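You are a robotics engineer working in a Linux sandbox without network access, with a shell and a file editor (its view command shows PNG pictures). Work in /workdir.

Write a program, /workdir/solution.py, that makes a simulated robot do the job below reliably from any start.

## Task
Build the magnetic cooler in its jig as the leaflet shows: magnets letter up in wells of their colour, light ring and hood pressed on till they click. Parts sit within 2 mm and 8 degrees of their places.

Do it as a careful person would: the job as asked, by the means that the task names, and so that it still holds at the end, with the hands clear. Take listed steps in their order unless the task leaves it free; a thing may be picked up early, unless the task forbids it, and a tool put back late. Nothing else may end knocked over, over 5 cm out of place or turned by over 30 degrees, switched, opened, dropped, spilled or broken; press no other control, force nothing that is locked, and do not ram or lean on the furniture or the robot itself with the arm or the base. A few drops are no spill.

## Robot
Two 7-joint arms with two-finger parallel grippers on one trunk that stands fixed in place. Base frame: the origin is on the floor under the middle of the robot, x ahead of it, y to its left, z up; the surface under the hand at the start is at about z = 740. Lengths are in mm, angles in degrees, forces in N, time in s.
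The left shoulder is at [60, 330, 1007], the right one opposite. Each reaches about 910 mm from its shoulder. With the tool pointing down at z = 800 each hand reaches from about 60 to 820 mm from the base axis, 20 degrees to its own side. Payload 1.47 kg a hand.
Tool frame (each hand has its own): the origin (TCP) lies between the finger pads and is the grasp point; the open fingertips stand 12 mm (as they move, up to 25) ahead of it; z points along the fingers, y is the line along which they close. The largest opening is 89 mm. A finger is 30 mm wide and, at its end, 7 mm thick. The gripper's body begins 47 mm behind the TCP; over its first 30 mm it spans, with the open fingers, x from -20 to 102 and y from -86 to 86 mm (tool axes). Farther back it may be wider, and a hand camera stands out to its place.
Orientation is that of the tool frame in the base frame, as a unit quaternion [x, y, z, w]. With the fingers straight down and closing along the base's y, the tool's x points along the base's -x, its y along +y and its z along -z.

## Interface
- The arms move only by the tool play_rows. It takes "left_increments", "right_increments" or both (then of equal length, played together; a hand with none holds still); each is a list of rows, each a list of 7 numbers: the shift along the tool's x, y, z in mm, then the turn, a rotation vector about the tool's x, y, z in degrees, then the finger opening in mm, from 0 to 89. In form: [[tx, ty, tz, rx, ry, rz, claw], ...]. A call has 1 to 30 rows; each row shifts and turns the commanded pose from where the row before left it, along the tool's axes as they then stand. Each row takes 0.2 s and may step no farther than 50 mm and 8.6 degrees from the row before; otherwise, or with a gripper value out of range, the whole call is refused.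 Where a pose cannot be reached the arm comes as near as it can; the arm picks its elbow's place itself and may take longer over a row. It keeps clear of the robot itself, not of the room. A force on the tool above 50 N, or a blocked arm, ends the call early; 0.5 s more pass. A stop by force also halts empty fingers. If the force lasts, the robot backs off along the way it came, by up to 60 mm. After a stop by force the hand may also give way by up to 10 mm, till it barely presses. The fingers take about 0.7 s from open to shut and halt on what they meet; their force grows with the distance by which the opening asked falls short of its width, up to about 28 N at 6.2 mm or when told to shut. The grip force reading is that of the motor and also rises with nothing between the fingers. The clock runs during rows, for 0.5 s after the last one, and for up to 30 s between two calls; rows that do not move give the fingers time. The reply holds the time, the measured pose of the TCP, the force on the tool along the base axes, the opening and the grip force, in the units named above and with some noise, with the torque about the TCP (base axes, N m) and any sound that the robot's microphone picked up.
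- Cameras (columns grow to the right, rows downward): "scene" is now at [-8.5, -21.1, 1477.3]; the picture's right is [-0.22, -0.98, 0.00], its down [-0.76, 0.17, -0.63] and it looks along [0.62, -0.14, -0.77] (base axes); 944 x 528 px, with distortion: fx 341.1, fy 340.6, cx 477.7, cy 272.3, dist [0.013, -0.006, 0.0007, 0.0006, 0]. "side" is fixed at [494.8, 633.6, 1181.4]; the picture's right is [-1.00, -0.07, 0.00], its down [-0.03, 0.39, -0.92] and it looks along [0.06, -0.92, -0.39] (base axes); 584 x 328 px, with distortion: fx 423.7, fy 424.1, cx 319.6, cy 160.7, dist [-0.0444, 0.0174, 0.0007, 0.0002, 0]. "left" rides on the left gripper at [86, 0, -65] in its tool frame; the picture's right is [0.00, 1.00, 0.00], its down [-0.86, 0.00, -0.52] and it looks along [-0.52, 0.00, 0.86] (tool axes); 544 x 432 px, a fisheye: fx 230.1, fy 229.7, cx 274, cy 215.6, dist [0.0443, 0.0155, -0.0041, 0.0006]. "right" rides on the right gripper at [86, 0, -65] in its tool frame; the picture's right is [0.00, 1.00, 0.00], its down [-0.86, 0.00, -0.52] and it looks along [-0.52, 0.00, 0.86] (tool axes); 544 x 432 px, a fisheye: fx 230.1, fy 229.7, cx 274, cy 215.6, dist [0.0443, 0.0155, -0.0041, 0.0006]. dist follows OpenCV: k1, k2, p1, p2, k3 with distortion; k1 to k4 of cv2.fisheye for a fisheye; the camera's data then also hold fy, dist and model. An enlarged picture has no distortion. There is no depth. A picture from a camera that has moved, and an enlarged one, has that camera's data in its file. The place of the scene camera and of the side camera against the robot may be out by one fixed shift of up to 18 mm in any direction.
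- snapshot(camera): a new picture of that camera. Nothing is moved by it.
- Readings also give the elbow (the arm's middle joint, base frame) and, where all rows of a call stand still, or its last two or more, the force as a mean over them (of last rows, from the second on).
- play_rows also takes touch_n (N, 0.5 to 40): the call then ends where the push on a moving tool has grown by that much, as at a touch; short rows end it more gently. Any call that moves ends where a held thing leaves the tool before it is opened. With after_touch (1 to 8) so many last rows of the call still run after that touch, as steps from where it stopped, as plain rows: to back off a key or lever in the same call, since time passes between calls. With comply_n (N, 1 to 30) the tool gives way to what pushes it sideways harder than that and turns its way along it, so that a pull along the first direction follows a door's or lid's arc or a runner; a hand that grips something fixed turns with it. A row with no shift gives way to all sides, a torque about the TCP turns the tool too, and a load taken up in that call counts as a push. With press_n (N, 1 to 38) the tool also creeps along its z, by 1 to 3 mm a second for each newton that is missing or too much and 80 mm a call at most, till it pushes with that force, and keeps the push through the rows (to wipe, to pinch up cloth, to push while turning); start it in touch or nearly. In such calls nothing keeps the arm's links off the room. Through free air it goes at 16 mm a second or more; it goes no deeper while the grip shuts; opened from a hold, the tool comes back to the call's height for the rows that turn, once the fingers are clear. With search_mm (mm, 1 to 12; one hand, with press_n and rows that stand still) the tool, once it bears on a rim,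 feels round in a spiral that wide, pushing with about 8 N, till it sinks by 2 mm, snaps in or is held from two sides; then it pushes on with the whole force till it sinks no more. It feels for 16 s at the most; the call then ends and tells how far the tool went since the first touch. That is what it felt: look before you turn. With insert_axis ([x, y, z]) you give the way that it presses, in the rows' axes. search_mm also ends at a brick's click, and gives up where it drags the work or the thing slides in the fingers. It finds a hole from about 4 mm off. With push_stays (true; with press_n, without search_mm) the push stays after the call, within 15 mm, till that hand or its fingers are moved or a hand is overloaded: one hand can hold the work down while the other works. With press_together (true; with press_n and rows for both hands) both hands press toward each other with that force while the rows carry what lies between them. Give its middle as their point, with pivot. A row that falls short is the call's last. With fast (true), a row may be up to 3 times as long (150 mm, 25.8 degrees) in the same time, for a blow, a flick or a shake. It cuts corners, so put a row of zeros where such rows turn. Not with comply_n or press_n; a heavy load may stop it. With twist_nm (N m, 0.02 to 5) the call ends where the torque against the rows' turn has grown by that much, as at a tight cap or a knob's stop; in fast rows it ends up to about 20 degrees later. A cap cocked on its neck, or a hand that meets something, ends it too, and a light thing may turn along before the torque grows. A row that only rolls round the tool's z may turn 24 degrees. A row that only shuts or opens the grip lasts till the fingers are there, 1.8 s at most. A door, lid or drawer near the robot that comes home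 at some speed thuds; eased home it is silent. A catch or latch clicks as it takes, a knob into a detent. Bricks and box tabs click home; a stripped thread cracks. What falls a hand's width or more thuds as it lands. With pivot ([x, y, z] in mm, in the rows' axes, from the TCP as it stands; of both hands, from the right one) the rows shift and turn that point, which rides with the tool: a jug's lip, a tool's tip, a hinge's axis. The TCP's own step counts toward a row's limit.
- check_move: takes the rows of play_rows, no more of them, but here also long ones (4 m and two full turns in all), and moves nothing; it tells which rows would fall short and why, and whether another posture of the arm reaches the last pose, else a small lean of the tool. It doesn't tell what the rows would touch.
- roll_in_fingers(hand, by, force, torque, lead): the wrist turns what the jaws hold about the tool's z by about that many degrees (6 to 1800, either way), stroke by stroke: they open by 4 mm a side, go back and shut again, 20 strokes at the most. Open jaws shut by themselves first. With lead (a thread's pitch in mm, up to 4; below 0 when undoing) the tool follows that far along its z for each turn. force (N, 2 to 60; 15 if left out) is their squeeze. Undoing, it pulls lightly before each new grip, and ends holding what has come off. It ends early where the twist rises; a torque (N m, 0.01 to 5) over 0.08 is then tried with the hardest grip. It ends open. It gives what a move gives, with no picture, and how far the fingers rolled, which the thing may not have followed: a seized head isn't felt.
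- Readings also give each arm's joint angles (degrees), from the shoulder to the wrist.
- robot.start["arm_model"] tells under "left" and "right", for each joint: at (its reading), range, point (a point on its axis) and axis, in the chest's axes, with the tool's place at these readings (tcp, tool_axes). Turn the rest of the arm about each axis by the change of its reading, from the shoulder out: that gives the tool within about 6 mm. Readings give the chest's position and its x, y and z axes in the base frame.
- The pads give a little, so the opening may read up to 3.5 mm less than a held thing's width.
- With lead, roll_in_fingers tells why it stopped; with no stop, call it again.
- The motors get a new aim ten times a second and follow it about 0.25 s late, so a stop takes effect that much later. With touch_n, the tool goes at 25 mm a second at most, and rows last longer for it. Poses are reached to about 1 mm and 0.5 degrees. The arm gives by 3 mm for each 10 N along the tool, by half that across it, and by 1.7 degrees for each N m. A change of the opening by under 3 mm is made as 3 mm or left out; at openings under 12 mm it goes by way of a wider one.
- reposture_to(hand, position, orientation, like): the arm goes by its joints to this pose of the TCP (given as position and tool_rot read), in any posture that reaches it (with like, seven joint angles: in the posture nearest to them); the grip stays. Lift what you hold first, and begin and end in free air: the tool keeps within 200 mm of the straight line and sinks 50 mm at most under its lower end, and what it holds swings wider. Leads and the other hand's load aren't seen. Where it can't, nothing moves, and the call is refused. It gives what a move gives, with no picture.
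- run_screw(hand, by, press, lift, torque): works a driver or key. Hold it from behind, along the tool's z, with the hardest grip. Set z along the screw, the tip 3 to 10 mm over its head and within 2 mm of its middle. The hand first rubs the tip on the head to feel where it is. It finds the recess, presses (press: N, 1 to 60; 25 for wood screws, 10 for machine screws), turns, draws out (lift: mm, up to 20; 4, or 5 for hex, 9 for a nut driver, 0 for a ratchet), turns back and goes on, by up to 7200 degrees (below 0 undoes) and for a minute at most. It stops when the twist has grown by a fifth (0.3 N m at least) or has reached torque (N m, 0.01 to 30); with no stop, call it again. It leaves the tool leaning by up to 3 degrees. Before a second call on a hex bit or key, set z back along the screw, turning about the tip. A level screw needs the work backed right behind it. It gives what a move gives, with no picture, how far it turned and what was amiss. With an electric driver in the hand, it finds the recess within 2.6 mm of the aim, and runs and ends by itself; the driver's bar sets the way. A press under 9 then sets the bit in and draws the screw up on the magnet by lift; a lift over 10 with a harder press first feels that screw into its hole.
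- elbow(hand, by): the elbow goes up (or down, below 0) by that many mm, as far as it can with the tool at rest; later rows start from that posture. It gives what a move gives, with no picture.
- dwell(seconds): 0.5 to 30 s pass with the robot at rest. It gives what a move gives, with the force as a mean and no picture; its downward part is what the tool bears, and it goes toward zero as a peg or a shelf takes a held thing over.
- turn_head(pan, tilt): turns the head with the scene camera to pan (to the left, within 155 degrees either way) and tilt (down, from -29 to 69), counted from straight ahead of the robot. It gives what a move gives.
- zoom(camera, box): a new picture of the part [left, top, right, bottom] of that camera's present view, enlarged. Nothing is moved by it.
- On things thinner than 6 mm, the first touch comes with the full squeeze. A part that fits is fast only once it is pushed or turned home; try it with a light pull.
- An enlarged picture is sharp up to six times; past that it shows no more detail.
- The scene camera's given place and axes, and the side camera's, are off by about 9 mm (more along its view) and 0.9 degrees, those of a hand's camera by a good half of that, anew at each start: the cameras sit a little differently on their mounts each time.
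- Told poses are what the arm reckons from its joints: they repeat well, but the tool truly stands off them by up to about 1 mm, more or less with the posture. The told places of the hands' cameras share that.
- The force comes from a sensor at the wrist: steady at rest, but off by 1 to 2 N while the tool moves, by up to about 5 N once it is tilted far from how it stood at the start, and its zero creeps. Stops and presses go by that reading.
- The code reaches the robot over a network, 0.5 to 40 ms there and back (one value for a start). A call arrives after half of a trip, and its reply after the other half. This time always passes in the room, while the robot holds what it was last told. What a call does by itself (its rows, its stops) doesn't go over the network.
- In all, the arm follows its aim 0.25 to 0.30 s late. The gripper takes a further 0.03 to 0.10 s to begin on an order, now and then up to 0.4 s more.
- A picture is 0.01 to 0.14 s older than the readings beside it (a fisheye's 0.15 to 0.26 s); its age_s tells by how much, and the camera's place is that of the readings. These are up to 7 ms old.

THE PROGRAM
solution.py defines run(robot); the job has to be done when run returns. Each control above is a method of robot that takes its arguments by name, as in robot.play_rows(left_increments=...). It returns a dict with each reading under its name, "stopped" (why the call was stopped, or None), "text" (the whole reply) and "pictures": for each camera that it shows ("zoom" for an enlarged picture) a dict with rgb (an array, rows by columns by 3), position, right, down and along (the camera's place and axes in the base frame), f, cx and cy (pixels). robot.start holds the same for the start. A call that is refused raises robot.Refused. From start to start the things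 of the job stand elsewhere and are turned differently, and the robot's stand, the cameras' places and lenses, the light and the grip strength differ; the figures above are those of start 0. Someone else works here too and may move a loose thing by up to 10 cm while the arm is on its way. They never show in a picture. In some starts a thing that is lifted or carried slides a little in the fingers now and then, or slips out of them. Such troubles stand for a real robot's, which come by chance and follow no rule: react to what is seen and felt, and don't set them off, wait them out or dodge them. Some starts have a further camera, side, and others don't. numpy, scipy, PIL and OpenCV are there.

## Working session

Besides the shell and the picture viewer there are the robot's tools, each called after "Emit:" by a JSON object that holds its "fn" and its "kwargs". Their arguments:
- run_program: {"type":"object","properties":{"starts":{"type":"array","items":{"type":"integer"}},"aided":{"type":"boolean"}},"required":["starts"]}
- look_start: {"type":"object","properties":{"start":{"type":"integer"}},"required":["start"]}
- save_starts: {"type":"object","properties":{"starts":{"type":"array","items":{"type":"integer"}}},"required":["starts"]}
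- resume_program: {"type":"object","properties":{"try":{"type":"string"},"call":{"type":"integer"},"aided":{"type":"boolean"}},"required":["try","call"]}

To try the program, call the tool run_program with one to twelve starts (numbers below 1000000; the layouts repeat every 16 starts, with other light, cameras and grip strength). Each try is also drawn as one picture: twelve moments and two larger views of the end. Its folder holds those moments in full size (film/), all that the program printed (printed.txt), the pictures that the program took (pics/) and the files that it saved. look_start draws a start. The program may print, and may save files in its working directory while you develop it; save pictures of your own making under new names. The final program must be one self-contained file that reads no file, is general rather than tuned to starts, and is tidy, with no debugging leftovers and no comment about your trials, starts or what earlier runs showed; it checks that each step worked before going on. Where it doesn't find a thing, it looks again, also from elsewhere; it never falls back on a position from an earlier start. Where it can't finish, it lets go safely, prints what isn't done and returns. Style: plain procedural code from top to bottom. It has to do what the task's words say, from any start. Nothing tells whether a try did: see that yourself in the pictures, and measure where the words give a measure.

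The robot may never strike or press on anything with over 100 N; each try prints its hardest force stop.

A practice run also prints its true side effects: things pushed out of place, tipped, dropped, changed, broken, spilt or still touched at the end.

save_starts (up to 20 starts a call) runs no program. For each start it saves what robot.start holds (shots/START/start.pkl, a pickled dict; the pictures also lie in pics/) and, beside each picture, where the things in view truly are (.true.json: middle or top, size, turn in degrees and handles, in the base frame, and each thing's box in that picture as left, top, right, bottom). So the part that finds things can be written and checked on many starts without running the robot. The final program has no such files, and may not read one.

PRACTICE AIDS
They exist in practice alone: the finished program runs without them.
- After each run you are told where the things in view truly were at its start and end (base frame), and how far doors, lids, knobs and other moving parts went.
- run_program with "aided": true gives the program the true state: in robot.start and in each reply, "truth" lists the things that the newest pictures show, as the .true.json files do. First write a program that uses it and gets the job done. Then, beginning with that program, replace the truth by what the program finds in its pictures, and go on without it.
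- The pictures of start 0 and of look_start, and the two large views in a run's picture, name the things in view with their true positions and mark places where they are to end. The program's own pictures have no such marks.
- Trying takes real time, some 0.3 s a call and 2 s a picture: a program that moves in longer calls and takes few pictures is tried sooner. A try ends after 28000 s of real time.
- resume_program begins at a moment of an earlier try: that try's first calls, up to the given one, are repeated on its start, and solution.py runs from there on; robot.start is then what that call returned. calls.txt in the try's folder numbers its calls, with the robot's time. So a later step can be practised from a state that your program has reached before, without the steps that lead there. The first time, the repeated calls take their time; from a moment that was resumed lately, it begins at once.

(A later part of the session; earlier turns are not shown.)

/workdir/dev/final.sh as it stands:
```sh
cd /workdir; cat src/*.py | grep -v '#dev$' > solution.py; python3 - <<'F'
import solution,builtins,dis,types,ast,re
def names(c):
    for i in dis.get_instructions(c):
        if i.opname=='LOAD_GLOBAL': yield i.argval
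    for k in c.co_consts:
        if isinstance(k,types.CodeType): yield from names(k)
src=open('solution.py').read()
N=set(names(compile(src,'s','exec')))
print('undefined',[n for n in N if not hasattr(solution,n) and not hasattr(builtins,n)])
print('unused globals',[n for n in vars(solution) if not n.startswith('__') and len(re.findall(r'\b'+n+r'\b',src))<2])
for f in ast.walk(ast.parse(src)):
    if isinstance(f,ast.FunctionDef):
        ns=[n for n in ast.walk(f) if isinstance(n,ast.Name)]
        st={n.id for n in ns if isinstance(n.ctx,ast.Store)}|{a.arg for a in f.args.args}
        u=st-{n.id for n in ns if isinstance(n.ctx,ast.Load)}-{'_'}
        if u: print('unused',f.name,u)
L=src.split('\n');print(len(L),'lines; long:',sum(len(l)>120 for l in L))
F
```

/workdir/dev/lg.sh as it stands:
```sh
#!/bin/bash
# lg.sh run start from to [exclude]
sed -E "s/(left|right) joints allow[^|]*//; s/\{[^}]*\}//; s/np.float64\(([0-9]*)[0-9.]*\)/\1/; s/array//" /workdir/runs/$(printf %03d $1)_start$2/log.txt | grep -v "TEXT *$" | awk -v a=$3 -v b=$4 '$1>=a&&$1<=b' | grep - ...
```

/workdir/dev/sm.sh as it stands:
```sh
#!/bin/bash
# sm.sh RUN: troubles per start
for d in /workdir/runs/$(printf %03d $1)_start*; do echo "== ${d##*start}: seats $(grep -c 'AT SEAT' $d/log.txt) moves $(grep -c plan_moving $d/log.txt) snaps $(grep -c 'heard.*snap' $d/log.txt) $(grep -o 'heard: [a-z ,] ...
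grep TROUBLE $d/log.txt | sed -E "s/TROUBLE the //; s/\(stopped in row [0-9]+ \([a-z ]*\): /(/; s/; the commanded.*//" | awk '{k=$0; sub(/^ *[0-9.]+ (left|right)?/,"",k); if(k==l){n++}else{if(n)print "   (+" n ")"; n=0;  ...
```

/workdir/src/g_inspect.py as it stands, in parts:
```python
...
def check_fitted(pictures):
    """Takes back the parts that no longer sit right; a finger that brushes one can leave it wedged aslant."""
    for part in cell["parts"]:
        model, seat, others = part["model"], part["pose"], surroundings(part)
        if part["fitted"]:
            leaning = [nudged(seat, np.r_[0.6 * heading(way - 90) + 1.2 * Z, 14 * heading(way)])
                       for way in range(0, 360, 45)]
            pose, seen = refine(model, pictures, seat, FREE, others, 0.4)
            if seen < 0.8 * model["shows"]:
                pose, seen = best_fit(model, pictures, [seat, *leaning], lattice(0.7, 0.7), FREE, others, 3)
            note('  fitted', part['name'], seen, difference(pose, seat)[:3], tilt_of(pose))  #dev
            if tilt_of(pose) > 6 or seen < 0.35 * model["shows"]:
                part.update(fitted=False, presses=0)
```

Emit:
{"fn": "run_program", "kwargs": {"starts": [1120,1123,1124,1125,1129,1130,1131,1135,1139,1140,1145,1149]}}

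```text
start 1120: the program ran to its end; ended at 1091 s after 721 calls; force stops 0; side effects: none; picture: runs/041_start1120/film.png
truly, at the start (base frame, mm): disc magnet middle [718.0, 15.0, 757.0], turned 57.0 degrees; disc magnet middle [571.0, -189.0, 757.0], turned -19.0 degrees; disc magnet middle [663.0, -263.0, 757.0], turned -176.0 degrees; disc magnet middle [568.0, 135.0, 746.0], turned 0.0 degrees; disc magnet middle [682.0, 45.0, 757.0], turned 138.0 degrees; disc magnet middle [526.0, -149.0, 757.0], turned -109.0 degrees; copper block middle [647.0, 138.0, 752.0], turned 143.0 degrees; cooling tile middle [655.0, -50.0, 762.0], turned -90.0 degrees; heat sink middle [680.0, -476.0, 762.0], turned -9.0 degrees; ring fan middle [722.0, -168.0, 756.0], turned 161.0 degrees; light ring middle [466.0, -120.0, 758.0], turned -14.0 degrees; grille hood middle [412.0, -288.0, 763.0], turned 150.0 degrees; green-sealed box middle [698.0, 285.0, 807.0], turned -90.0 degrees; red-sealed box middle [756.0, 283.0, 807.0], turned -90.0 degrees; cooler pallet middle [585.0, -180.0, 752.0], turned -90.0 degrees; cooler shell middle [625.0, -180.0, 764.0], turned -90.0 degrees
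truly, at the end (base frame, mm): disc magnet middle [609.0, -171.0, 769.0], turned 20.0 degrees; disc magnet middle [610.0, -190.0, 769.0], turned 0.0 degrees; disc magnet middle [627.0, -199.0, 769.0], turned -166.0 degrees; disc magnet middle [625.0, -161.0, 769.0], turned -171.0 degrees; disc magnet middle [642.0, -169.0, 769.0], turned 81.0 degrees; disc magnet middle [643.0, -188.0, 769.0], turned -88.0 degrees; copper block middle [626.0, -180.0, 770.0], turned 93.0 degrees; cooling tile middle [626.0, -180.0, 776.0], turned -87.0 degrees; heat sink middle [626.0, -180.0, 786.0], turned 3.0 degrees; ring fan middle [626.0, -179.0, 793.0], turned 160.0 degrees; light ring middle [626.0, -180.0, 770.0], turned -26.0 degrees; grille hood middle [626.0, -180.0, 786.0], turned 93.0 degrees; green-sealed box middle [698.0, 285.0, 807.0], turned -90.0 degrees; export carton back bottom flap middle [696.0, 535.0, 751.0], turned to 0.0 degrees (shut 90.0, open 0.0); export carton right bottom flap middle [700.0, 505.0, 744.0], turned to -0.0 degrees (shut 90.0, open 0.0); red-sealed box middle [756.0, 283.0, 807.0], turned -90.0 degrees
truly, parts that move: export carton back bottom flap turns from 90 (shut) to 0 (open) degrees: 0 at the start, 0 to 0 on the way, 0 at the end; export carton right bottom flap turns from 90 (shut) to 0 (open) degrees: -0 at the start, -0 to -0 on the way, -0 at the end
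The cooler is built.

start 1123: the program ran to its end; ended at 1487 s after 1074 calls; force stops 0; side effects: none; picture: runs/041_start1123/film.png
truly, at the start (base frame, mm): disc magnet middle [488.0, -145.0, 757.0], turned 117.0 degrees; disc magnet middle [584.0, 136.0, 757.0], turned 36.0 degrees; disc magnet middle [702.0, 15.0, 745.0], turned -68.0 degrees; disc magnet middle [541.0, -186.0, 757.0], turned 133.0 degrees; disc magnet middle [592.0, -60.0, 757.0], turned 49.0 degrees; disc magnet middle [639.0, 104.0, 757.0], turned 50.0 degrees; copper block middle [526.0, 22.0, 759.0], turned 84.0 degrees; cooling tile middle [605.0, 0.0, 762.0], turned -90.0 degrees; heat sink middle [665.0, -159.0, 762.0], turned 13.0 degrees; ring fan middle [663.0, -61.0, 756.0], turned -23.0 degrees; light ring middle [472.0, -214.0, 758.0], turned -5.0 degrees; grille hood middle [367.0, -258.0, 764.0], turned 75.0 degrees; cooler shell middle [575.0, -130.0, 764.0], turned -90.0 degrees; cooler pallet middle [535.0, -130.0, 752.0], turned -90.0 degrees; green-sealed box middle [648.0, 335.0, 807.0], turned -90.0 degrees; red-sealed box middle [706.0, 333.0, 807.0], turned -90.0 degrees
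truly, at the end (base frame, mm): disc magnet middle [592.0, -121.0, 769.0], turned 108.0 degrees; disc magnet middle [592.0, -140.0, 769.0], turned -178.0 degrees; disc magnet middle [575.0, -149.0, 769.0], turned -80.0 degrees; disc magnet middle [559.0, -139.0, 769.0], turned 68.0 degrees; disc magnet middle [560.0, -120.0, 769.0], turned 52.0 degrees; disc magnet middle [577.0, -111.0, 769.0], turned 63.0 degrees; copper block middle [576.0, -130.0, 770.0], turned -2.0 degrees; cooling tile middle [576.0, -130.0, 776.0], turned -93.0 degrees; heat sink middle [576.0, -130.0, 786.0], turned 177.0 degrees; ring fan middle [576.0, -130.0, 793.0], turned 54.0 degrees; light ring middle [576.0, -130.0, 770.0], turned -6.0 degrees; grille hood middle [576.0, -130.0, 786.0], turned 87.0 degrees; green-sealed box middle [648.0, 335.0, 807.0], turned -90.0 degrees; export carton right bottom flap middle [650.0, 555.0, 744.0], turned to -0.0 degrees (shut 90.0, open 0.0); red-sealed box middle [706.0, 333.0, 807.0], turned -90.0 degrees; export carton back bottom flap middle [646.0, 585.0, 751.0], turned to 0.0 degrees (shut 90.0, open 0.0)
truly, parts that move: export carton right bottom flap turns from 90 (shut) to 0 (open) degrees: -0 at the start, -0 to -0 on the way, -0 at the end; export carton back bottom flap turns from 90 (shut) to 0 (open) degrees: 0 at the start, 0 to 0 on the way, 0 at the end
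The cooler is built.

start 1124: the program ran to its end; ended at 1459 s after 1029 calls; force stops 0; side effects: none; picture: runs/041_start1124/film.png
truly, at the start (base frame, mm): disc magnet middle [541.0, 9.0, 757.0], turned 56.0 degrees; disc magnet middle [495.0, 248.0, 757.0], turned 95.0 degrees; disc magnet middle [763.0, -49.0, 757.0], turned 88.0 degrees; disc magnet middle [735.0, 195.0, 757.0], turned 157.0 degrees; disc magnet middle [674.0, 229.0, 757.0], turned 47.0 degrees; disc magnet middle [748.0, 241.0, 757.0], turned 44.0 degrees; copper block middle [667.0, 268.0, 758.0], turned -9.0 degrees; cooling tile middle [705.0, 100.0, 762.0], turned -90.0 degrees; heat sink middle [562.0, -133.0, 762.0], turned -44.0 degrees; ring fan middle [583.0, -207.0, 756.0], turned 78.0 degrees; light ring middle [518.0, 73.0, 758.0], turned 60.0 degrees; grille hood middle [725.0, -324.0, 766.0], turned -21.0 degrees; cooler pallet middle [635.0, -30.0, 752.0], turned -90.0 degrees; cooler shell middle [675.0, -30.0, 764.0], turned -90.0 degrees
truly, at the end (base frame, mm): disc magnet middle [676.0, -49.0, 769.0], turned 35.0 degrees; disc magnet middle [692.0, -39.0, 769.0], turned 18.0 degrees; disc magnet middle [660.0, -20.0, 769.0], turned -34.0 degrees; disc magnet middle [676.0, -11.0, 769.0], turned 171.0 degrees; disc magnet middle [693.0, -20.0, 769.0], turned 136.0 degrees; disc magnet middle [660.0, -39.0, 769.0], turned 74.0 degrees; copper block middle [676.0, -29.0, 770.0], turned 0.0 degrees; cooling tile middle [676.0, -29.0, 776.0], turned -90.0 degrees; heat sink middle [677.0, -30.0, 786.0], turned -90.0 degrees; ring fan middle [677.0, -29.0, 793.0], turned 92.0 degrees; light ring middle [676.0, -29.0, 770.0], turned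 29.0 degrees; grille hood middle [676.0, -29.0, 786.0], turned -31.0 degrees; green-sealed box middle [748.0, 435.0, 807.0], turned -90.0 degrees; red-sealed box middle [806.0, 433.0, 807.0], turned -90.0 degrees; export carton right bottom flap middle [750.0, 655.0, 744.0], turned to -0.0 degrees (shut 90.0, open 0.0)
truly, parts that move: export carton right bottom flap turns from 90 (shut) to 0 (open) degrees: -0 at the start, -0 to -0 on the way, -0 at the end; export carton back bottom flap turns from 90 (shut) to 0 (open) degrees: 0 at the start, 0 to 0 on the way, 0 at the end
The cooler is built.

start 1125: the program ran to its end; ended at 1025 s after 734 calls; force stops 0; side effects: none; picture: runs/041_start1125/film.png
truly, at the start (base frame, mm): disc magnet middle [468.0, 223.0, 745.0], turned -74.0 degrees; disc magnet middle [480.0, 190.0, 757.0], turned 45.0 degrees; disc magnet middle [532.0, -81.0, 757.0], turned -18.0 degrees; disc magnet middle [662.0, 256.0, 757.0], turned -172.0 degrees; disc magnet middle [563.0, -32.0, 757.0], turned 84.0 degrees; disc magnet middle [662.0, 308.0, 757.0], turned -139.0 degrees; copper block middle [514.0, 93.0, 758.0], turned -75.0 degrees; cooling tile middle [705.0, 150.0, 762.0], turned -90.0 degrees; heat sink middle [739.0, -233.0, 762.0], turned 115.0 degrees; ring fan middle [726.0, -149.0, 756.0], turned -132.0 degrees; light ring middle [614.0, -288.0, 758.0], turned -127.0 degrees; grille hood middle [780.0, 79.0, 766.0], turned -102.0 degrees; cooler pallet middle [635.0, 20.0, 752.0], turned -90.0 degrees; cooler shell middle [675.0, 20.0, 764.0], turned -90.0 degrees; green-sealed box middle [748.0, 485.0, 807.0], turned -90.0 degrees
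truly, at the end (base frame, mm): disc magnet middle [675.0, 2.0, 769.0], turned -88.0 degrees; disc magnet middle [676.0, 40.0, 769.0], turned -30.0 degrees; disc magnet middle [659.0, 30.0, 769.0], turned 9.0 degrees; disc magnet middle [659.0, 11.0, 769.0], turned 141.0 degrees; disc magnet middle [692.0, 30.0, 769.0], turned 106.0 degrees; disc magnet middle [692.0, 11.0, 769.0], turned 162.0 degrees; copper block middle [676.0, 21.0, 770.0], turned -89.0 degrees; cooling tile middle [676.0, 21.0, 776.0], turned -89.0 degrees; heat sink middle [676.0, 21.0, 786.0], turned 90.0 degrees; ring fan middle [676.0, 21.0, 793.0], turned -116.0 degrees; light ring middle [676.0, 21.0, 770.0], turned -111.0 degrees; grille hood middle [676.0, 21.0, 786.0], turned -150.0 degrees; green-sealed box middle [748.0, 485.0, 807.0], turned -90.0 degrees; red-sealed box middle [806.0, 483.0, 807.0], turned -90.0 degrees
The cooler is built.

start 1129: the program ran to its end; ended at 1143 s after 838 calls; force stops 0; side effects: none; picture: runs/041_start1129/film.png
truly, at the start (base frame, mm): disc magnet middle [568.0, 317.0, 757.0], turned 142.0 degrees; disc magnet middle [467.0, 7.0, 745.0], turned 10.0 degrees; disc magnet middle [682.0, 301.0, 757.0], turned -16.0 degrees; disc magnet middle [467.0, 143.0, 746.0], turned -90.0 degrees; disc magnet middle [536.0, -145.0, 757.0], turned -27.0 degrees; copper block middle [603.0, 158.0, 759.0], turned 128.0 degrees; cooling tile middle [705.0, 150.0, 762.0], turned -90.0 degrees; heat sink middle [537.0, -303.0, 757.0], turned 37.0 degrees; ring fan middle [586.0, -23.0, 756.0], turned 119.0 degrees; light ring middle [558.0, 93.0, 758.0], turned -99.0 degrees; grille hood middle [710.0, -169.0, 766.0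], turned 66.0 degrees; cooler pallet middle [635.0, 20.0, 752.0], turned -90.0 degrees; cooler shell middle [675.0, 20.0, 764.0], turned -90.0 degrees; green-sealed box middle [748.0, 485.0, 807.0], turned -90.0 degrees
truly, at the end (base frame, mm): disc magnet middle [659.0, 30.0, 769.0], turned 114.0 degrees; disc magnet middle [659.0, 11.0, 769.0], turned 35.0 degrees; disc magnet middle [676.0, 1.0, 769.0], turned -47.0 degrees; disc magnet middle [692.0, 11.0, 769.0], turned 146.0 degrees; disc magnet middle [675.0, 39.0, 769.0], turned -145.0 degrees; copper block middle [675.0, 20.0, 770.0], turned 90.0 degrees; cooling tile middle [675.0, 20.0, 776.0], turned -90.0 degrees; heat sink middle [675.0, 20.0, 786.0], turned 0.0 degrees; ring fan middle [675.0, 20.0, 793.0], turned 135.0 degrees; light ring middle [675.0, 20.0, 770.0], turned -100.0 degrees; grille hood middle [675.0, 20.0, 786.0], turned 91.0 degrees; green-sealed box middle [748.0, 485.0, 807.0], turned -90.0 degrees; red-sealed box middle [806.0, 483.0, 807.0], turned -90.0 degrees
The cooler is built.

start 1130: the program ran to its end; ended at 1004 s after 716 calls; force stops 0; side effects: none; picture: runs/041_start1130/film.png
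truly, at the start (base frame, mm): disc magnet middle [361.0, 90.0, 757.0], turned 27.0 degrees; disc magnet middle [356.0, -26.0, 757.0], turned -59.0 degrees; disc magnet middle [490.0, 74.0, 757.0], turned -147.0 degrees; disc magnet middle [376.0, 43.0, 757.0], turned 47.0 degrees; disc magnet middle [641.0, -43.0, 757.0], turned -81.0 degrees; disc magnet middle [317.0, -124.0, 746.0], turned -90.0 degrees; copper block middle [565.0, -242.0, 758.0], turned -167.0 degrees; cooling tile middle [555.0, -50.0, 762.0], turned -90.0 degrees; heat sink middle [469.0, -358.0, 762.0], turned 76.0 degrees; ring fan middle [586.0, -366.0, 756.0], turned -168.0 degrees; light ring middle [407.0, -108.0, 758.0], turned -174.0 degrees; grille hood middle [342.0, -205.0, 766.0], turned -102.0 degrees; green-sealed box middle [598.0, 285.0, 807.0], turned -90.0 degrees; red-sealed box middle [656.0, 283.0, 807.0], turned -90.0 degrees; cooler shell middle [525.0, -180.0, 764.0], turned -90.0 degrees; cooler pallet middle [485.0, -180.0, 752.0], turned -90.0 degrees
truly, at the end (base frame, mm): disc magnet middle [527.0, -199.0, 769.0], turned -37.0 degrees; disc magnet middle [526.0, -161.0, 769.0], turned 149.0 degrees; disc magnet middle [542.0, -170.0, 769.0], turned -176.0 degrees; disc magnet middle [543.0, -189.0, 769.0], turned -87.0 degrees; disc magnet middle [510.0, -170.0, 769.0], turned -98.0 degrees; disc magnet middle [510.0, -190.0, 769.0], turned 76.0 degrees; copper block middle [526.0, -180.0, 770.0], turned 180.0 degrees; cooling tile middle [526.0, -180.0, 776.0], turned -91.0 degrees; heat sink middle [526.0, -180.0, 786.0], turned 0.0 degrees; ring fan middle [526.0, -180.0, 793.0], turned -153.0 degrees; light ring middle [526.0, -180.0, 770.0], turned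 172.0 degrees; grille hood middle [526.0, -180.0, 786.0], turned -90.0 degrees; green-sealed box middle [598.0, 285.0, 807.0], turned -90.0 degrees; export carton back bottom flap middle [596.0, 535.0, 751.0], turned to 0.0 degrees (shut 90.0, open 0.0); export carton right bottom flap middle [600.0, 505.0, 744.0], turned to -0.0 degrees (shut 90.0, open 0.0); red-sealed box middle [656.0, 283.0, 807.0], turned -90.0 degrees
truly, parts that move: export carton back bottom flap turns from 90 (shut) to 0 (open) degrees: 0 at the start, 0 to 0 on the way, 0 at the end; export carton right bottom flap turns from 90 (shut) to 0 (open) degrees: -0 at the start, -0 to -0 on the way, -0 at the end
The cooler is built.

start 1131: the program ran to its end; ended at 1046 s after 733 calls; force stops 0; side effects: none; picture: runs/041_start1131/film.png
truly, at the start (base frame, mm): disc magnet middle [522.0, 210.0, 757.0], turned -104.0 degrees; disc magnet middle [710.0, 175.0, 757.0], turned 159.0 degrees; disc magnet middle [561.0, 251.0, 757.0], turned -105.0 degrees; disc magnet middle [567.0, -91.0, 757.0], turned -7.0 degrees; disc magnet middle [604.0, -78.0, 757.0], turned 2.0 degrees; disc magnet middle [462.0, 276.0, 757.0], turned -36.0 degrees; copper block middle [419.0, 123.0, 749.0], turned 90.0 degrees; cooling tile middle [655.0, 150.0, 762.0], turned -90.0 degrees; heat sink middle [726.0, -90.0, 762.0], turned 134.0 degrees; ring fan middle [441.0, 54.0, 756.0], turned 23.0 degrees; light ring middle [731.0, -177.0, 758.0], turned -4.0 degrees; grille hood middle [589.0, -173.0, 766.0], turned 38.0 degrees; cooler pallet middle [585.0, 20.0, 752.0], turned -90.0 degrees; cooler shell middle [625.0, 20.0, 764.0], turned -90.0 degrees; green-sealed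 box middle [698.0, 485.0, 807.0], turned -90.0 degrees; red-sealed box middle [756.0, 483.0, 807.0], turned -90.0 degrees
truly, at the end (base frame, mm): disc magnet middle [610.0, 30.0, 769.0], turned -103.0 degrees; disc magnet middle [610.0, 11.0, 769.0], turned -81.0 degrees; disc magnet middle [626.0, 1.0, 769.0], turned -121.0 degrees; disc magnet middle [626.0, 39.0, 769.0], turned 54.0 degrees; disc magnet middle [643.0, 30.0, 769.0], turned 18.0 degrees; disc magnet middle [642.0, 11.0, 769.0], turned -124.0 degrees; copper block middle [626.0, 20.0, 770.0], turned 180.0 degrees; cooling tile middle [626.0, 20.0, 776.0], turned -90.0 degrees; heat sink middle [626.0, 20.0, 786.0], turned 90.0 degrees; ring fan middle [626.0, 20.0, 793.0], turned 8.0 degrees; light ring middle [626.0, 20.0, 770.0], turned 12.0 degrees; grille hood middle [626.0, 20.0, 786.0], turned 30.0 degrees; green-sealed box middle [698.0, 485.0, 807.0], turned -90.0 degrees; red-sealed box middle [756.0, 483.0, 807.0], turned -90.0 degrees; blue-sealed box middle [814.0, 485.0, 807.0], turned -90.0 degrees; ribbed foam stand middle [785.0, 485.0, 757.0], turned -90.0 degrees
The cooler is built.

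start 1135: the program ran to its end; ended at 1193 s after 759 calls; force stops 0; side effects: none; picture: runs/041_start1135/film.png
truly, at the start (base frame, mm): disc magnet middle [409.0, -156.0, 757.0], turned -10.0 degrees; disc magnet middle [640.0, 105.0, 757.0], turned -60.0 degrees; disc magnet middle [589.0, 162.0, 757.0], turned 158.0 degrees; disc magnet middle [601.0, 108.0, 757.0], turned -177.0 degrees; disc magnet middle [430.0, -305.0, 757.0], turned -128.0 degrees; disc magnet middle [598.0, -46.0, 757.0], turned 0.0 degrees; copper block middle [706.0, -133.0, 750.0], turned 27.0 degrees; cooling tile middle [605.0, 0.0, 762.0], turned -90.0 degrees; heat sink middle [368.0, -221.0, 760.0], turned 16.0 degrees; ring fan middle [537.0, 15.0, 757.0], turned -170.0 degrees; light ring middle [431.0, -68.0, 758.0], turned 120.0 degrees; grille hood middle [465.0, -231.0, 766.0], turned 76.0 degrees; cooler pallet middle [535.0, -130.0, 752.0], turned -90.0 degrees; cooler shell middle [575.0, -130.0, 764.0], turned -90.0 degrees; green-sealed box middle [648.0, 335.0, 807.0], turned -90.0 degrees; red-sealed box middle [706.0, 333.0, 807.0], turned -90.0 degrees
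truly, at the end (base frame, mm): disc magnet middle [576.0, -149.0, 769.0], turned -26.0 degrees; disc magnet middle [576.0, -111.0, 769.0], turned -44.0 degrees; disc magnet middle [560.0, -120.0, 769.0], turned 131.0 degrees; disc magnet middle [559.0, -139.0, 769.0], turned 32.0 degrees; disc magnet middle [592.0, -120.0, 769.0], turned -128.0 degrees; disc magnet middle [592.0, -139.0, 769.0], turned -31.0 degrees; copper block middle [576.0, -130.0, 770.0], turned 89.0 degrees; cooling tile middle [576.0, -130.0, 776.0], turned -90.0 degrees; heat sink middle [576.0, -130.0, 786.0], turned -90.0 degrees; ring fan middle [576.0, -130.0, 793.0], turned 175.0 degrees; light ring middle [576.0, -130.0, 770.0], turned 90.0 degrees; grille hood middle [576.0, -130.0, 786.0], turned 90.0 degrees; green-sealed box middle [648.0, 335.0, 807.0], turned -90.0 degrees; export carton right bottom flap middle [650.0, 555.0, 744.0], turned to -0.0 degrees (shut 90.0, open 0.0); red-sealed box middle [706.0, 333.0, 807.0], turned -90.0 degrees; export carton back bottom flap middle [646.0, 585.0, 751.0], turned to 0.0 degrees (shut 90.0, open 0.0)
truly, parts that move: export carton right bottom flap turns from 90 (shut) to 0 (open) degrees: -0 at the start, -0 to -0 on the way, -0 at the end; export carton back bottom flap turns from 90 (shut) to 0 (open) degrees: 0 at the start, 0 to 0 on the way, 0 at the end
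The cooler is built.

start 1139: the program ran to its end; ended at 1109 s after 761 calls; force stops 0; side effects: none; picture: runs/041_start1139/film.png
truly, at the start (base frame, mm): disc magnet middle [488.0, -145.0, 757.0], turned 117.0 degrees; disc magnet middle [584.0, 136.0, 757.0], turned 36.0 degrees; disc magnet middle [702.0, 15.0, 745.0], turned -67.0 degrees; disc magnet middle [541.0, -186.0, 757.0], turned 133.0 degrees; disc magnet middle [592.0, -60.0, 757.0], turned 49.0 degrees; disc magnet middle [639.0, 104.0, 757.0], turned 50.0 degrees; copper block middle [526.0, 23.0, 759.0], turned 84.0 degrees; cooling tile middle [605.0, 0.0, 762.0], turned -90.0 degrees; heat sink middle [665.0, -159.0, 762.0], turned 13.0 degrees; ring fan middle [663.0, -61.0, 756.0], turned -23.0 degrees; light ring middle [472.0, -214.0, 758.0], turned -5.0 degrees; grille hood middle [367.0, -258.0, 764.0], turned 75.0 degrees; cooler pallet middle [535.0, -130.0, 752.0], turned -90.0 degrees; cooler shell middle [575.0, -130.0, 764.0], turned -90.0 degrees
truly, at the end (base frame, mm): disc magnet middle [592.0, -121.0, 769.0], turned 114.0 degrees; disc magnet middle [592.0, -139.0, 769.0], turned -132.0 degrees; disc magnet middle [575.0, -148.0, 769.0], turned -4.0 degrees; disc magnet middle [559.0, -138.0, 769.0], turned 71.0 degrees; disc magnet middle [560.0, -119.0, 769.0], turned 55.0 degrees; disc magnet middle [577.0, -110.0, 769.0], turned 69.0 degrees; copper block middle [576.0, -129.0, 770.0], turned -2.0 degrees; cooling tile middle [576.0, -129.0, 776.0], turned -92.0 degrees; heat sink middle [576.0, -129.0, 786.0], turned -2.0 degrees; ring fan middle [576.0, -130.0, 793.0], turned -41.0 degrees; light ring middle [576.0, -129.0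, 770.0], turned -7.0 degrees; grille hood middle [576.0, -129.0, 786.0], turned 28.0 degrees; green-sealed box middle [648.0, 335.0, 807.0], turned -90.0 degrees; export carton right bottom flap middle [650.0, 555.0, 744.0], turned to -0.0 degrees (shut 90.0, open 0.0); red-sealed box middle [706.0, 333.0, 807.0], turned -90.0 degrees; export carton back bottom flap middle [646.0, 585.0, 751.0], turned to 0.0 degrees (shut 90.0, open 0.0)
truly, parts that move: export carton right bottom flap turns from 90 (shut) to 0 (open) degrees: -0 at the start, -0 to -0 on the way, -0 at the end; export carton back bottom flap turns from 90 (shut) to 0 (open) degrees: 0 at the start, 0 to 0 on the way, 0 at the end
The cooler is built.

start 1140: the program ran to its end; ended at 1144 s after 818 calls; force stops 0; side effects: none; picture: runs/041_start1140/film.png
truly, at the start (base frame, mm): disc magnet middle [541.0, 9.0, 757.0], turned 56.0 degrees; disc magnet middle [495.0, 248.0, 757.0], turned 95.0 degrees; disc magnet middle [763.0, -49.0, 757.0], turned 88.0 degrees; disc magnet middle [735.0, 195.0, 757.0], turned 157.0 degrees; disc magnet middle [674.0, 229.0, 757.0], turned 47.0 degrees; disc magnet middle [748.0, 241.0, 757.0], turned 44.0 degrees; copper block middle [667.0, 268.0, 758.0], turned -10.0 degrees; cooling tile middle [705.0, 100.0, 762.0], turned -90.0 degrees; heat sink middle [562.0, -133.0, 762.0], turned -45.0 degrees; ring fan middle [583.0, -207.0, 756.0], turned 78.0 degrees; light ring middle [518.0, 73.0, 758.0], turned 59.0 degrees; grille hood middle [725.0, -324.0, 766.0], turned -21.0 degrees; cooler pallet middle [635.0, -30.0, 752.0], turned -90.0 degrees; cooler shell middle [675.0, -30.0, 764.0], turned -90.0 degrees
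truly, at the end (base frame, mm): disc magnet middle [676.0, -49.0, 769.0], turned 40.0 degrees; disc magnet middle [692.0, -39.0, 769.0], turned 17.0 degrees; disc magnet middle [660.0, -20.0, 769.0], turned 145.0 degrees; disc magnet middle [676.0, -11.0, 769.0], turned 171.0 degrees; disc magnet middle [693.0, -20.0, 769.0], turned 125.0 degrees; disc magnet middle [660.0, -39.0, 769.0], turned 45.0 degrees; copper block middle [676.0, -30.0, 770.0], turned 0.0 degrees; cooling tile middle [676.0, -30.0, 776.0], turned -90.0 degrees; heat sink middle [677.0, -30.0, 786.0], turned -90.0 degrees; ring fan middle [677.0, -30.0, 793.0], turned 92.0 degrees; light ring middle [676.0, -30.0, 770.0], turned 29.0 degrees; grille hood middle [676.0, -30.0, 786.0], turned -31.0 degrees; green-sealed box middle [748.0, 435.0, 807.0], turned -90.0 degrees; red-sealed box middle [806.0, 433.0, 807.0], turned -90.0 degrees; export carton right bottom flap middle [750.0, 655.0, 744.0], turned to -0.0 degrees (shut 90.0, open 0.0)
truly, parts that move: export carton right bottom flap turns from 90 (shut) to 0 (open) degrees: -0 at the start, -0 to -0 on the way, -0 at the end; export carton back bottom flap turns from 90 (shut) to 0 (open) degrees: 0 at the start, 0 to 0 on the way, 0 at the end
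The cooler is built.

start 1145: the program ran to its end; ended at 1176 s after 858 calls; force stops 0; side effects: none; picture: runs/041_start1145/film.png
truly, at the start (base frame, mm): disc magnet middle [568.0, 317.0, 757.0], turned 142.0 degrees; disc magnet middle [467.0, 7.0, 745.0], turned 10.0 degrees; disc magnet middle [682.0, 301.0, 757.0], turned -16.0 degrees; disc magnet middle [467.0, 143.0, 746.0], turned -90.0 degrees; disc magnet middle [777.0, 44.0, 757.0], turned 111.0 degrees; disc magnet middle [536.0, -145.0, 757.0], turned -27.0 degrees; copper block middle [603.0, 158.0, 759.0], turned 128.0 degrees; cooling tile middle [705.0, 150.0, 762.0], turned -90.0 degrees; heat sink middle [537.0, -303.0, 757.0], turned 37.0 degrees; ring fan middle [586.0, -23.0, 756.0], turned 119.0 degrees; light ring middle [558.0, 93.0, 758.0], turned -99.0 degrees; grille hood middle [710.0, -169.0, 766.0], turned 66.0 degrees; cooler pallet middle [635.0, 20.0, 752.0], turned -90.0 degrees; cooler shell middle [675.0, 20.0, 764.0], turned -90.0 degrees; green-sealed box middle [748.0, 485.0, 807.0], turned -90.0 degrees
truly, at the end (base frame, mm): disc magnet middle [660.0, 29.0, 769.0], turned 107.0 degrees; disc magnet middle [659.0, 10.0, 769.0], turned 34.0 degrees; disc magnet middle [676.0, 1.0, 769.0], turned -45.0 degrees; disc magnet middle [692.0, 10.0, 769.0], turned 142.0 degrees; disc magnet middle [693.0, 29.0, 769.0], turned 90.0 degrees; disc magnet middle [676.0, 39.0, 769.0], turned -149.0 degrees; copper block middle [676.0, 20.0, 770.0], turned 89.0 degrees; cooling tile middle [676.0, 20.0, 776.0], turned -91.0 degrees; heat sink middle [676.0, 19.0, 786.0], turned 0.0 degrees; ring fan middle [676.0, 19.0, 793.0], turned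 134.0 degrees; light ring middle [676.0, 20.0, 770.0], turned -97.0 degrees; grille hood middle [676.0, 20.0, 786.0], turned 91.0 degrees; green-sealed box middle [748.0, 485.0, 807.0], turned -90.0 degrees; red-sealed box middle [806.0, 483.0, 807.0], turned -90.0 degrees
The cooler is built.

start 1149: the program ran to its end; ended at 1116 s after 786 calls; force stops 0; side effects: none; picture: runs/041_start1149/film.png
truly, at the start (base frame, mm): disc magnet middle [624.0, -209.0, 757.0], turned 62.0 degrees; disc magnet middle [614.0, 60.0, 757.0], turned 36.0 degrees; disc magnet middle [480.0, -158.0, 757.0], turned 174.0 degrees; disc magnet middle [582.0, 153.0, 757.0], turned 133.0 degrees; disc magnet middle [540.0, 169.0, 757.0], turned 41.0 degrees; disc magnet middle [720.0, -67.0, 757.0], turned 170.0 degrees; copper block middle [699.0, -108.0, 758.0], turned -9.0 degrees; cooling tile middle [655.0, 0.0, 762.0], turned -90.0 degrees; heat sink middle [412.0, -278.0, 757.0], turned -118.0 degrees; ring fan middle [717.0, -263.0, 756.0], turned -19.0 degrees; light ring middle [626.0, -301.0, 758.0], turned -106.0 degrees; grille hood middle [478.0, -376.0, 766.0], turned -63.0 degrees; cooler pallet middle [585.0, -130.0, 752.0], turned -90.0 degrees; cooler shell middle [625.0, -130.0, 764.0], turned -90.0 degrees; green-sealed box middle [698.0, 335.0, 807.0], turned -90.0 degrees
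truly, at the end (base frame, mm): disc magnet middle [627.0, -149.0, 769.0], turned 64.0 degrees; disc magnet middle [625.0, -111.0, 769.0], turned -100.0 degrees; disc magnet middle [642.0, -120.0, 769.0], turned 167.0 degrees; disc magnet middle [642.0, -139.0, 769.0], turned 29.0 degrees; disc magnet middle [609.0, -121.0, 769.0], turned 14.0 degrees; disc magnet middle [610.0, -140.0, 769.0], turned 95.0 degrees; copper block middle [626.0, -130.0, 770.0], turned -89.0 degrees; cooling tile middle [625.0, -130.0, 776.0], turned -89.0 degrees; heat sink middle [625.0, -130.0, 786.0], turned -89.0 degrees; ring fan middle [625.0, -131.0, 793.0], turned -1.0 degrees; light ring middle [626.0, -130.0, 770.0], turned -90.0 degrees; grille hood middle [626.0, -130.0, 786.0], turned -28.0 degrees; green-sealed box middle [698.0, 335.0, 807.0], turned -90.0 degrees; export carton right bottom flap middle [700.0, 555.0, 744.0], turned to -0.0 degrees (shut 90.0, open 0.0); export carton back bottom flap middle [696.0, 585.0, 751.0], turned to 0.0 degrees (shut 90.0, open 0.0); red-sealed box middle [756.0, 333.0, 807.0], turned -90.0 degrees
truly, parts that move: export carton right bottom flap turns from 90 (shut) to 0 (open) degrees: -0 at the start, -0 to -0 on the way, -0 at the end; export carton back bottom flap turns from 90 (shut) to 0 (open) degrees: 0 at the start, 0 to 0 on the way, 0 at the end
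The cooler is built.
```

```bash
cd /workdir; bash dev/sm.sh 41 8
```

```text
== 1120: seats 14 moves 4 snaps 2 
 426.9 blue magnet wasn't where it was last seen
 798.9 right arm didn't get to its goal (the held thing left the tool
== 1123: seats 15 moves 0 snaps 2 
 257.6 red magnet has slid in the fingers
   (+1)
 389.7 left arm didn't get to its goal (the held thing left the tool
 416.9 red magnet wasn't where it was last seen
 827.3 cooling tile has slid in the fingers
   (+1)
1011.6 heat sink has slid in the fingers
1208.9 ring fan has slid in the fingers
== 1124: seats 18 moves 3 snaps 2 
 144.2 right arm didn't get to its goal (the held thing left the tool
 161.9 red magnet is no longer there
 195.1 red magnet wasn't where it was last seen
1121.0 heat sink has slid in the fingers
   (+1)
== 1125: seats 15 moves 1 snaps 2 
 324.7 left arm didn't get to its goal (the held thing left the tool
 583.8 cooling tile isn't in the fingers
== 1129: seats 16 moves 2 snaps 2 
== 1130: seats 15 moves 1 snaps 2 
== 1131: seats 15 moves 1 snaps 2 
== 1135: seats 24 moves 1 snaps 2 
 244.2 red magnet wasn't where it was last seen
== 1139: seats 14 moves 2 snaps 2 
 443.9 left arm didn't get to its goal (the held thing left the tool
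 469.3 blue magnet wasn't where it was last seen
   (+1)
 691.0 right arm didn't get to its goal (the held thing left the tool
 739.4 cooling tile wasn't where it was last seen
== 1140: seats 16 moves 1 snaps 2 
== 1145: seats 15 moves 2 snaps 2 
 717.6 left arm didn't get to its goal (the held thing left the tool
   (+1)
1064.0 grille hood wasn't where it was last seen
== 1149: seats 16 moves 4 snaps 2 
 471.9 left arm didn't get to its goal (the held thing left the tool
 498.9 blue magnet wasn't where it was last seen
 764.5 right arm didn't get to its goal (the held thing left the tool
```

```bash
cd /workdir && bash dev/lg.sh 41 1135 0 2000 "steady\|bear \|free \|mount \| cal \|colour\|found\|marked\|assembly\|held\|closed\|feel_in\|insert\|RSS\|pick\|inspect" | awk '/fitted/{if($NF>6||$5<0.29)print;next}{print}' | cut -c1-110 | sed -n 8,60p; cat runs/0{36,39,41}_*/log.txt | grep " fitted " | awk '{t=int($NF); if(t>12)t=12; h[t]++} END{for(i=0;i<=12;i++)printf "%d:%d ",i,h[i]}'
```

```text
 148.1 AT SEAT red magnet [0.09 0.11 0.75 0.08 0.06 0.62] 0
 200.6 AT SEAT red magnet [-0.54 -0.1 0.34 0.09 0.06 0.78] 0
 244.2 TROUBLE the red magnet wasn't where it was last seen
 310.8 AT SEAT red magnet [-0.32 0.34 0.81 0.09 0.06 0.57] 0
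 366.2 AT SEAT blue magnet [0.01 0.27 0.36 0.09 0.06 0.95] 0
 423.3 AT SEAT blue magnet [0.2 -0.21 0.03 0.08 0.06 0.24] 0
 495.5 AT SEAT blue magnet [0.38 0.21 0.82 0.09 0.06 0.94] 0
 495.5 fitted red magnet 0.53 [-0.26 -0.18 0.78] 7.09
 513.5 AT SEAT red magnet [-0.3 0.31 0.91 0.09 0.06 0.03] 0
 531.4 plan_moving 181.95 [-9. -0. 26.7] 18 4 50 (189, ([-1.44, 3.05, 0. ])) 0.0
 613.9 AT SEAT copper block [0.08 0.14 0.77 -0.15 -1.07 0.51] 0
 613.9 fitted red magnet 0.5 [-0.26 -0.57 0.29] 6.47
 613.9 fitted red magnet 0.5 [-0.21 -0.1 0.86] 6.24
 613.9 fitted blue magnet 0.51 [0.6 -0.35 0.94] 6.97
 620.6 AT SEAT red magnet [-0.51 -0.06 0.49 0.09 0.06 1.32] 0
 620.6 fitted blue magnet 0.47 [0.64 0.41 0.73] 6.16
 638.9 AT SEAT red magnet [-0.3 0.23 0.54 0.09 0.06 0.71] 0
 638.9 fitted blue magnet 0.48 [-0.24 -0.59 -0.22] 6.44
 656.7 AT SEAT blue magnet [0.25 0.26 0.84 0.09 0.06 1.16] 0
 656.7 fitted red magnet 0.51 [-0.23 -0.07 0.67] 6.25
 675.5 AT SEAT red magnet [-0.2 0.41 0.74 0.09 0.06 0.9 ] 0
 696.2 AT SEAT blue magnet [-0.44 0.06 0.86 0.09 0.06 1.24] 0
 696.2 fitted red magnet 0.49 [-0.18 -0.29 1.48] 6.33
 716.9 AT SEAT red magnet [-0.3 0.14 0.24 0.09 0.06 0.53] 0
 716.9 fitted blue magnet 0.48 [-0.42 -0.79 -0.42] 6.5
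 736.9 AT SEAT blue magnet [0.28 0.46 0.82 0.09 0.06 0.61] 0
 762.2 AT SEAT blue magnet [-0.32 0.17 0.08 0.09 0.06 1.13] 0
 820.5 AT SEAT cooling tile [0.21 -0.43 -1.01 -1.36 -1.15 0.12] 0
 820.5 fitted blue magnet 0.54 [-0.09 -0.71 -1.29] 6.12
 827.8 AT SEAT blue magnet [-0.56 0.23 0.61 0.09 0.06 1.24] 0
 891.9 AT SEAT light ring [0.57 -0.06 1.47 0.09 0.06 2.06] 0
 919.1 TEXT heard: snap
 922.9 pressed [-1.61 -1.49 0.68] [1. 0.7 0.1]
 931.3 AT SEAT light ring [0.14 -0.23 0.47 0.08 0.06 3.02] 1
1054.0 AT SEAT heat sink [0.64 -0.41 -0.47 0.09 0.06 0.15] 0
1100.6 AT SEAT ring fan [0.45 -0.15 -0.45 0.09 0.06 1.39] 0
1153.5 AT SEAT grille hood [0.9 0.04 0.92 0.09 0.06 -1.2 ] 0
1175.5 TEXT heard: snap
1179.5 pressed [0.44 0.54 -0.44] [-1. -1. 3.4]
1186.7 AT SEAT grille hood [0.33 0.15 -1.06 0.09 0.06 -0.74] 1
0:844 1:154 2:21 3:10 4:31 5:64 6:30 7:3 8:0 9:0 10:0 11:0 12:1 
```

```bash
cd /workdir && sed -i 's/if tilt_of(pose) > 6 or seen < 0.35/if tilt_of(pose) > 8 or seen < 0.35/' src/g_inspect.py && bash dev/lg.sh 41 1123 800 1260 "steady\|bear \|free \|mount \| cal \|colour\|found\|marked\|assembly\|closed\|fitted\|RSS" | cut -c1-120;  bash dev/lg.sh 41 1124 1090 1260 "steady\|bear \|free \|mount \| cal \|colour\|found\|marked\|assembly\|closed\|fitted\|RSS" | cut -c1-120
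```

```text
 803.3 inspect right copper block [0.77 0.67 0.66] [575.2 -130.1 769.59] 0.0 
 803.3 AT SEAT copper block [-0.03 0.09 0.21 0.06 0.06 0.89] 0
 810.7 inspect right cooling tile [0.54 0.94 0.94] [604.94 -0.36 761.99] 0.0 
 813.0 pick right cooling tile 0.94 [-0.1 0.43 0.01 -0.03 -0. 0.07] [-0. -0. 23.68] (238, ([-0.01, 0.04, 0. ]))
 827.3 held 0.7 [-2.42 -0.05 -0.08 0.01 -2.7 -0.22] 15.0
 827.3 TROUBLE the cooling tile has slid in the fingers
 834.7 TEXT stopped in row 8 (right hand): the held thing left the tool; the commanded pose is now the measured one
 841.7 inspect right cooling tile [0.52 0.35 0.94 0.93] [485.79 -86.12 754.18] 0.0 
 844.8 pick right cooling tile 0.81 [0.1 0.08 -0.01 0.01 -0.01 -0.03] [-0. -0. 23.68] (226, ([0. , 0.02, -0. ]))
 857.1 held 0.52 [-2.01 -0.13 -0.2 -0.08 -7.31 -0.22] 15.0
 857.1 TROUBLE the cooling tile has slid in the fingers
 860.8 TEXT stopped in row 5 (right hand): the held thing left the tool; the commanded pose is now the measured one
 871.9 inspect left cooling tile [0.72 0.17 0.9 0.88] [488.1 -91.3 753.93] 0.0 
 874.5 pick left cooling tile 0.85 [-0.24 0.13 0.02 0.04 -0.01 0. ] [-0. 0. 23.68] (120, ([0.02, -0. , 0. ]))
 887.7 held 0.74 [-0.14 0.31 -0.01 -0.06 -2.54 0.28] 15.0
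 899.4 feel_in [0.68 0.68] True 0.68 [-0.3 0.6 3.8] 15.0
 899.4 insert cooling tile 0 [0.31 -0.06 0.68 -0.04 0.11 -0.1 ] 
 907.0 inspect left cooling tile [0.76 0.78 0.76] [575.55 -130.12 775.83] 0.0 
 907.0 AT SEAT cooling tile [0.14 0.01 -0.09 0.06 0.06 0.08] 0
 919.9 inspect right light ring [0.07 0.71 0.71] [472.2 -214.36 757.7 ] 0.0 
 922.0 pick right light ring 0.81 [0.12 -0.13 0. 0.03 -0.06 0. ] [-0. 0. 17.13] (284, ([-0.03, -0.02, 0. ]))
 934.3 held 0.24 [0.96 -0.35 -0.29 0.25 1.64 -0.05] 58.8
 950.6 feel_in [2.15 2.15] True 2.15 [-0.3 -0.1 4.2] 58.8
 950.6 insert light ring 0 [0.13 0.09 2.15 0.17 -0.02 -0. ] 
 958.4 inspect right light ring [0.09 0.73 0.73] [576.13 -130.66 771.09] 0.0 
 958.4 AT SEAT light ring [0.34 0.09 1.89 0.06 0.06 1.87] 0
 975.2 TEXT heard: snap
 979.2 pressed [-1.35 -0.12 1.14] [1.8 0.3 1.1]
 987.7 inspect right light ring [0.11 0.75 0.74] [574.41 -130.42 769.78] 0.0 
 987.7 AT SEAT light ring [-0.06 0.13 0.96 0.06 0.06 2.22] 1
 994.3 inspect right heat sink [0.11 0.72 0.72 0.72] [664.91 -159.03 762.02] 0.0 
 996.9 pick right heat sink 0.76 [0.22 -0.29 0.05 0.01 -0.07 0.03] [-0. 0. 16.04] (299, ([0.01, 0.03, -0. ]))
1011.6 held 0.25 [-0.02 -0.07 -0.02 -0.02 12.42 -0.54] 43.2
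1011.6 TROUBLE the heat sink has slid in the fingers
1031.4 inspect right heat sink [0.12 0.73 0.73 0.73] [460.29 -175.14 761.72] 0.0 
1035.1 pick right heat sink 0.78 [0.52 0.22 0.07 -0. -0.04 -0.04] [-0. 0. 16.04] (323, ([-0.03, 0. , 0. ]))
1050.7 held 0.55 [-2.11 -0.19 -0.22 -0.42 -0.15 -0.18] 43.5
1059.4 feel_in [2.08 1.98] False 1.98 [0.1 -0.2 3.8] 43.5
1059.4 insert heat sink 0 [0.44 0.19 1.98 0.16 0.22 0.1 ] 
1067.0 held 0.55 [0.17 -0.03 -0.15 -0.11 -0.09 -0. ] 43.5
1075.4 feel_in [2.11 2.11] False 2.11 [0.1 -0.9 3.7] 43.5
1075.4 insert heat sink 15 [0.72 0.13 2.11 -0.21 -0.01 0.24] 
1083.0 held 0.55 [0.2 -0.04 -0.19 0.06 0.01 0.01] 43.5
1095.6 feel_in [2.37 2.17] False 2.17 [0. -0.3 4.4] 43.5
1095.6 insert heat sink 30 [0.18 0.52 2.17 0.02 -0.05 0.08] 
1103.8 held 0.55 [0.13 -0.02 -0.14 -0.03 -0.06 -0.03] 43.5
1110.6 feel_in [1.65 1.65] False 1.65 [-0.5 -0.1 3.9] 43.5
1110.6 insert heat sink 45 [0.41 0.09 1.65 -0.08 -0.09 -0.44] 
1117.9 held 0.56 [0.85 -0.06 -0.12 -0.36 -0.09 -4.32] 43.5
1131.8 feel_in [1.86 1.86] False 1.86 [-0.4 -0.1 4.2] 43.5
1131.8 insert heat sink 60 [-0.09 -0.71 1.86 -0.17 0.02 0.02] 
1139.2 held 0.56 [-0.01 0.01 -0.01 -0.14 0.06 -0.09] 43.5
1148.4 feel_in [2. 2.] False 2.0 [-0.3 0. 3.7] 43.5
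1148.4 insert heat sink 75 [0.55 0.06 2. -0.22 -0.27 0.1 ] 
1155.7 held 0.56 [0.1 -0.02 -0.08 0.01 0.02 -0. ] 43.5
1180.5 feel_in [2.09 2.19 2.19 2.09 2.09 2.09 2.09 2.09 1.99 0.79 0.19] True 0.19 [-0.5 -1. 4.8] 43.5
1180.5 insert heat sink 75 [-1.18 1.2 0.19 -0.08 0.12 -0.31] 
1187.8 inspect right heat sink [0.09 0.74 0.73 0.73] [574.83 -128.32 785.7 ] 0.0 
1187.8 AT SEAT heat sink [-0.01 0.9 -0.51 0.06 0.06 -0.39] 0
1194.3 inspect right ring fan [0.15 0.98 0.98] [662.9 -60.75 756.19] 0.0 
1196.3 pick right ring fan 0.96 [-0.06 -0.2 -0.04 0.01 -0.11 0. ] [0. 0. 21.04] (170, ([0.01, 0.04, -0. ]))
1208.9 held 0.23 [-1.81 -0.05 -0.23 0.07 -2.58 0.02] 43.5
1208.9 TROUBLE the ring fan has slid in the fingers
1226.4 inspect right ring fan [0.16 0.98 0.98] [460.33 -85.9 756.13] 0.0 
1228.5 pick right ring fan 0.95 [-0.1 0.47 0.06 -0.08 -0.08 -0. ] [0. -0. 21.04] (253, ([-0.03, 0.02, 0. ]))
1240.9 held 0.28 [-2.47 -0.1 0.01 0.01 -4.84 0.01] 43.5
1240.9 TROUBLE the ring fan has slid in the fingers
1097.3 feel_in [2.43 2.33] False 2.33 [-0.1 0.1 3.7] 43.5
1097.3 insert heat sink 15 [0.53 0.19 2.33 -0.19 0.05 -0.25] 
1104.7 held 0.21 [1.87 -0.74 -0.05 0.03 -3.56 1.67] 43.2
1113.5 feel_in [4.06 3.96] False 3.96 [-0.3 0.3 4.4] 43.2
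1113.5 insert heat sink 30 [1.09 0.09 3.96 0.1 0.16 -0.01] 
1121.0 held 0.27 [0.42 0.11 0.03 0.09 -8.37 2.96] 43.2
1121.0 TROUBLE the heat sink has slid in the fingers
1139.2 inspect right heat sink [0.13 0.67 0.67 0.67] [559.17 14.03 761.69] 0.0 
1142.4 pick right heat sink 0.8 [0.41 0.36 0.04 -0. -0.03 -0.03] [-0. -0. 16.04] (295, ([0.02, -0. , 0. ]))
1154.4 held 0.74 [0.63 -0.42 -0.22 0.18 -0.09 -0.29] 43.5
1169.2 feel_in [1.76 1.66] False 1.66 [0.3 -0.1 4.1] 43.5
1169.2 insert heat sink 0 [0.61 -0.05 1.66 -0.18 -0.07 0.11] 
1176.8 held 0.74 [0.05 0.02 -0.06 0.06 -0.06 -0.06] 43.5
1188.0 feel_in [1.41 1.31] False 1.31 [-0.5 -0.5 4.7] 43.5
1188.0 insert heat sink 15 [0.68 0.63 1.31 -0.14 -0.03 -0.22] 
1195.6 held 0.35 [2.96 -0.05 0.03 0.62 3.74 -1.64] 43.2
1195.6 TROUBLE the heat sink has slid in the fingers
1218.6 inspect left heat sink [0.04 0.68 0.68 0.68] [560.79 -75.4 761.82] 0.0 
1221.6 pick left heat sink 0.77 [0.22 0.11 0.02 -0.04 -0.01 -0.01] [-0. 0. 16.04] (54, ([-0.02, 0.01, 0. ]))
1234.9 held 0.71 [-0.35 0.04 -0.35 0.19 0.12 -0.17] 44.0
1250.8 feel_in [2.03 1.93] False 1.93 [0.2 0.1 4.6] 44.0
1250.8 insert heat sink 0 [0.64 0.37 1.93 -0.25 -0.15 -0.19] 
1258.2 held 0.72 [0.12 -0.02 -0.06 0.02 -0.01 0.01] 44.0
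```

```bash
cd /workdir && bash dev/final.sh && grep -n "note(\|peek(\|checkpoint\|truth\|open(\|#dev" solution.py; sed -n 1,30p solution.py
```

```text
undefined []
unused globals []
1679 lines; long: 0
"""Builds the magnetic cooler in its jig, in the order of the leaflet.

Lengths are in mm, angles in degrees and forces in N. A pose is a 4 x 4 matrix in the base frame.
Every part is modelled from tubes and boxes. The same model is fitted to the edges in the hand
cameras' pictures and is used to keep the fingers clear.
"""
import contextlib
import functools
import itertools
import time

import cv2
import numpy as np
from scipy.optimize import least_squares
from scipy.spatial.distance import cdist
from scipy.spatial.transform import Rotation


# ---------------------------------------------------------------- poses

X, Y, Z = np.eye(3)


def shift(x=0.0, y=0.0, z=0.0):
    pose = np.eye(4)
    pose[:3, 3] = x, y, z
    return pose


def turn(vector):
```

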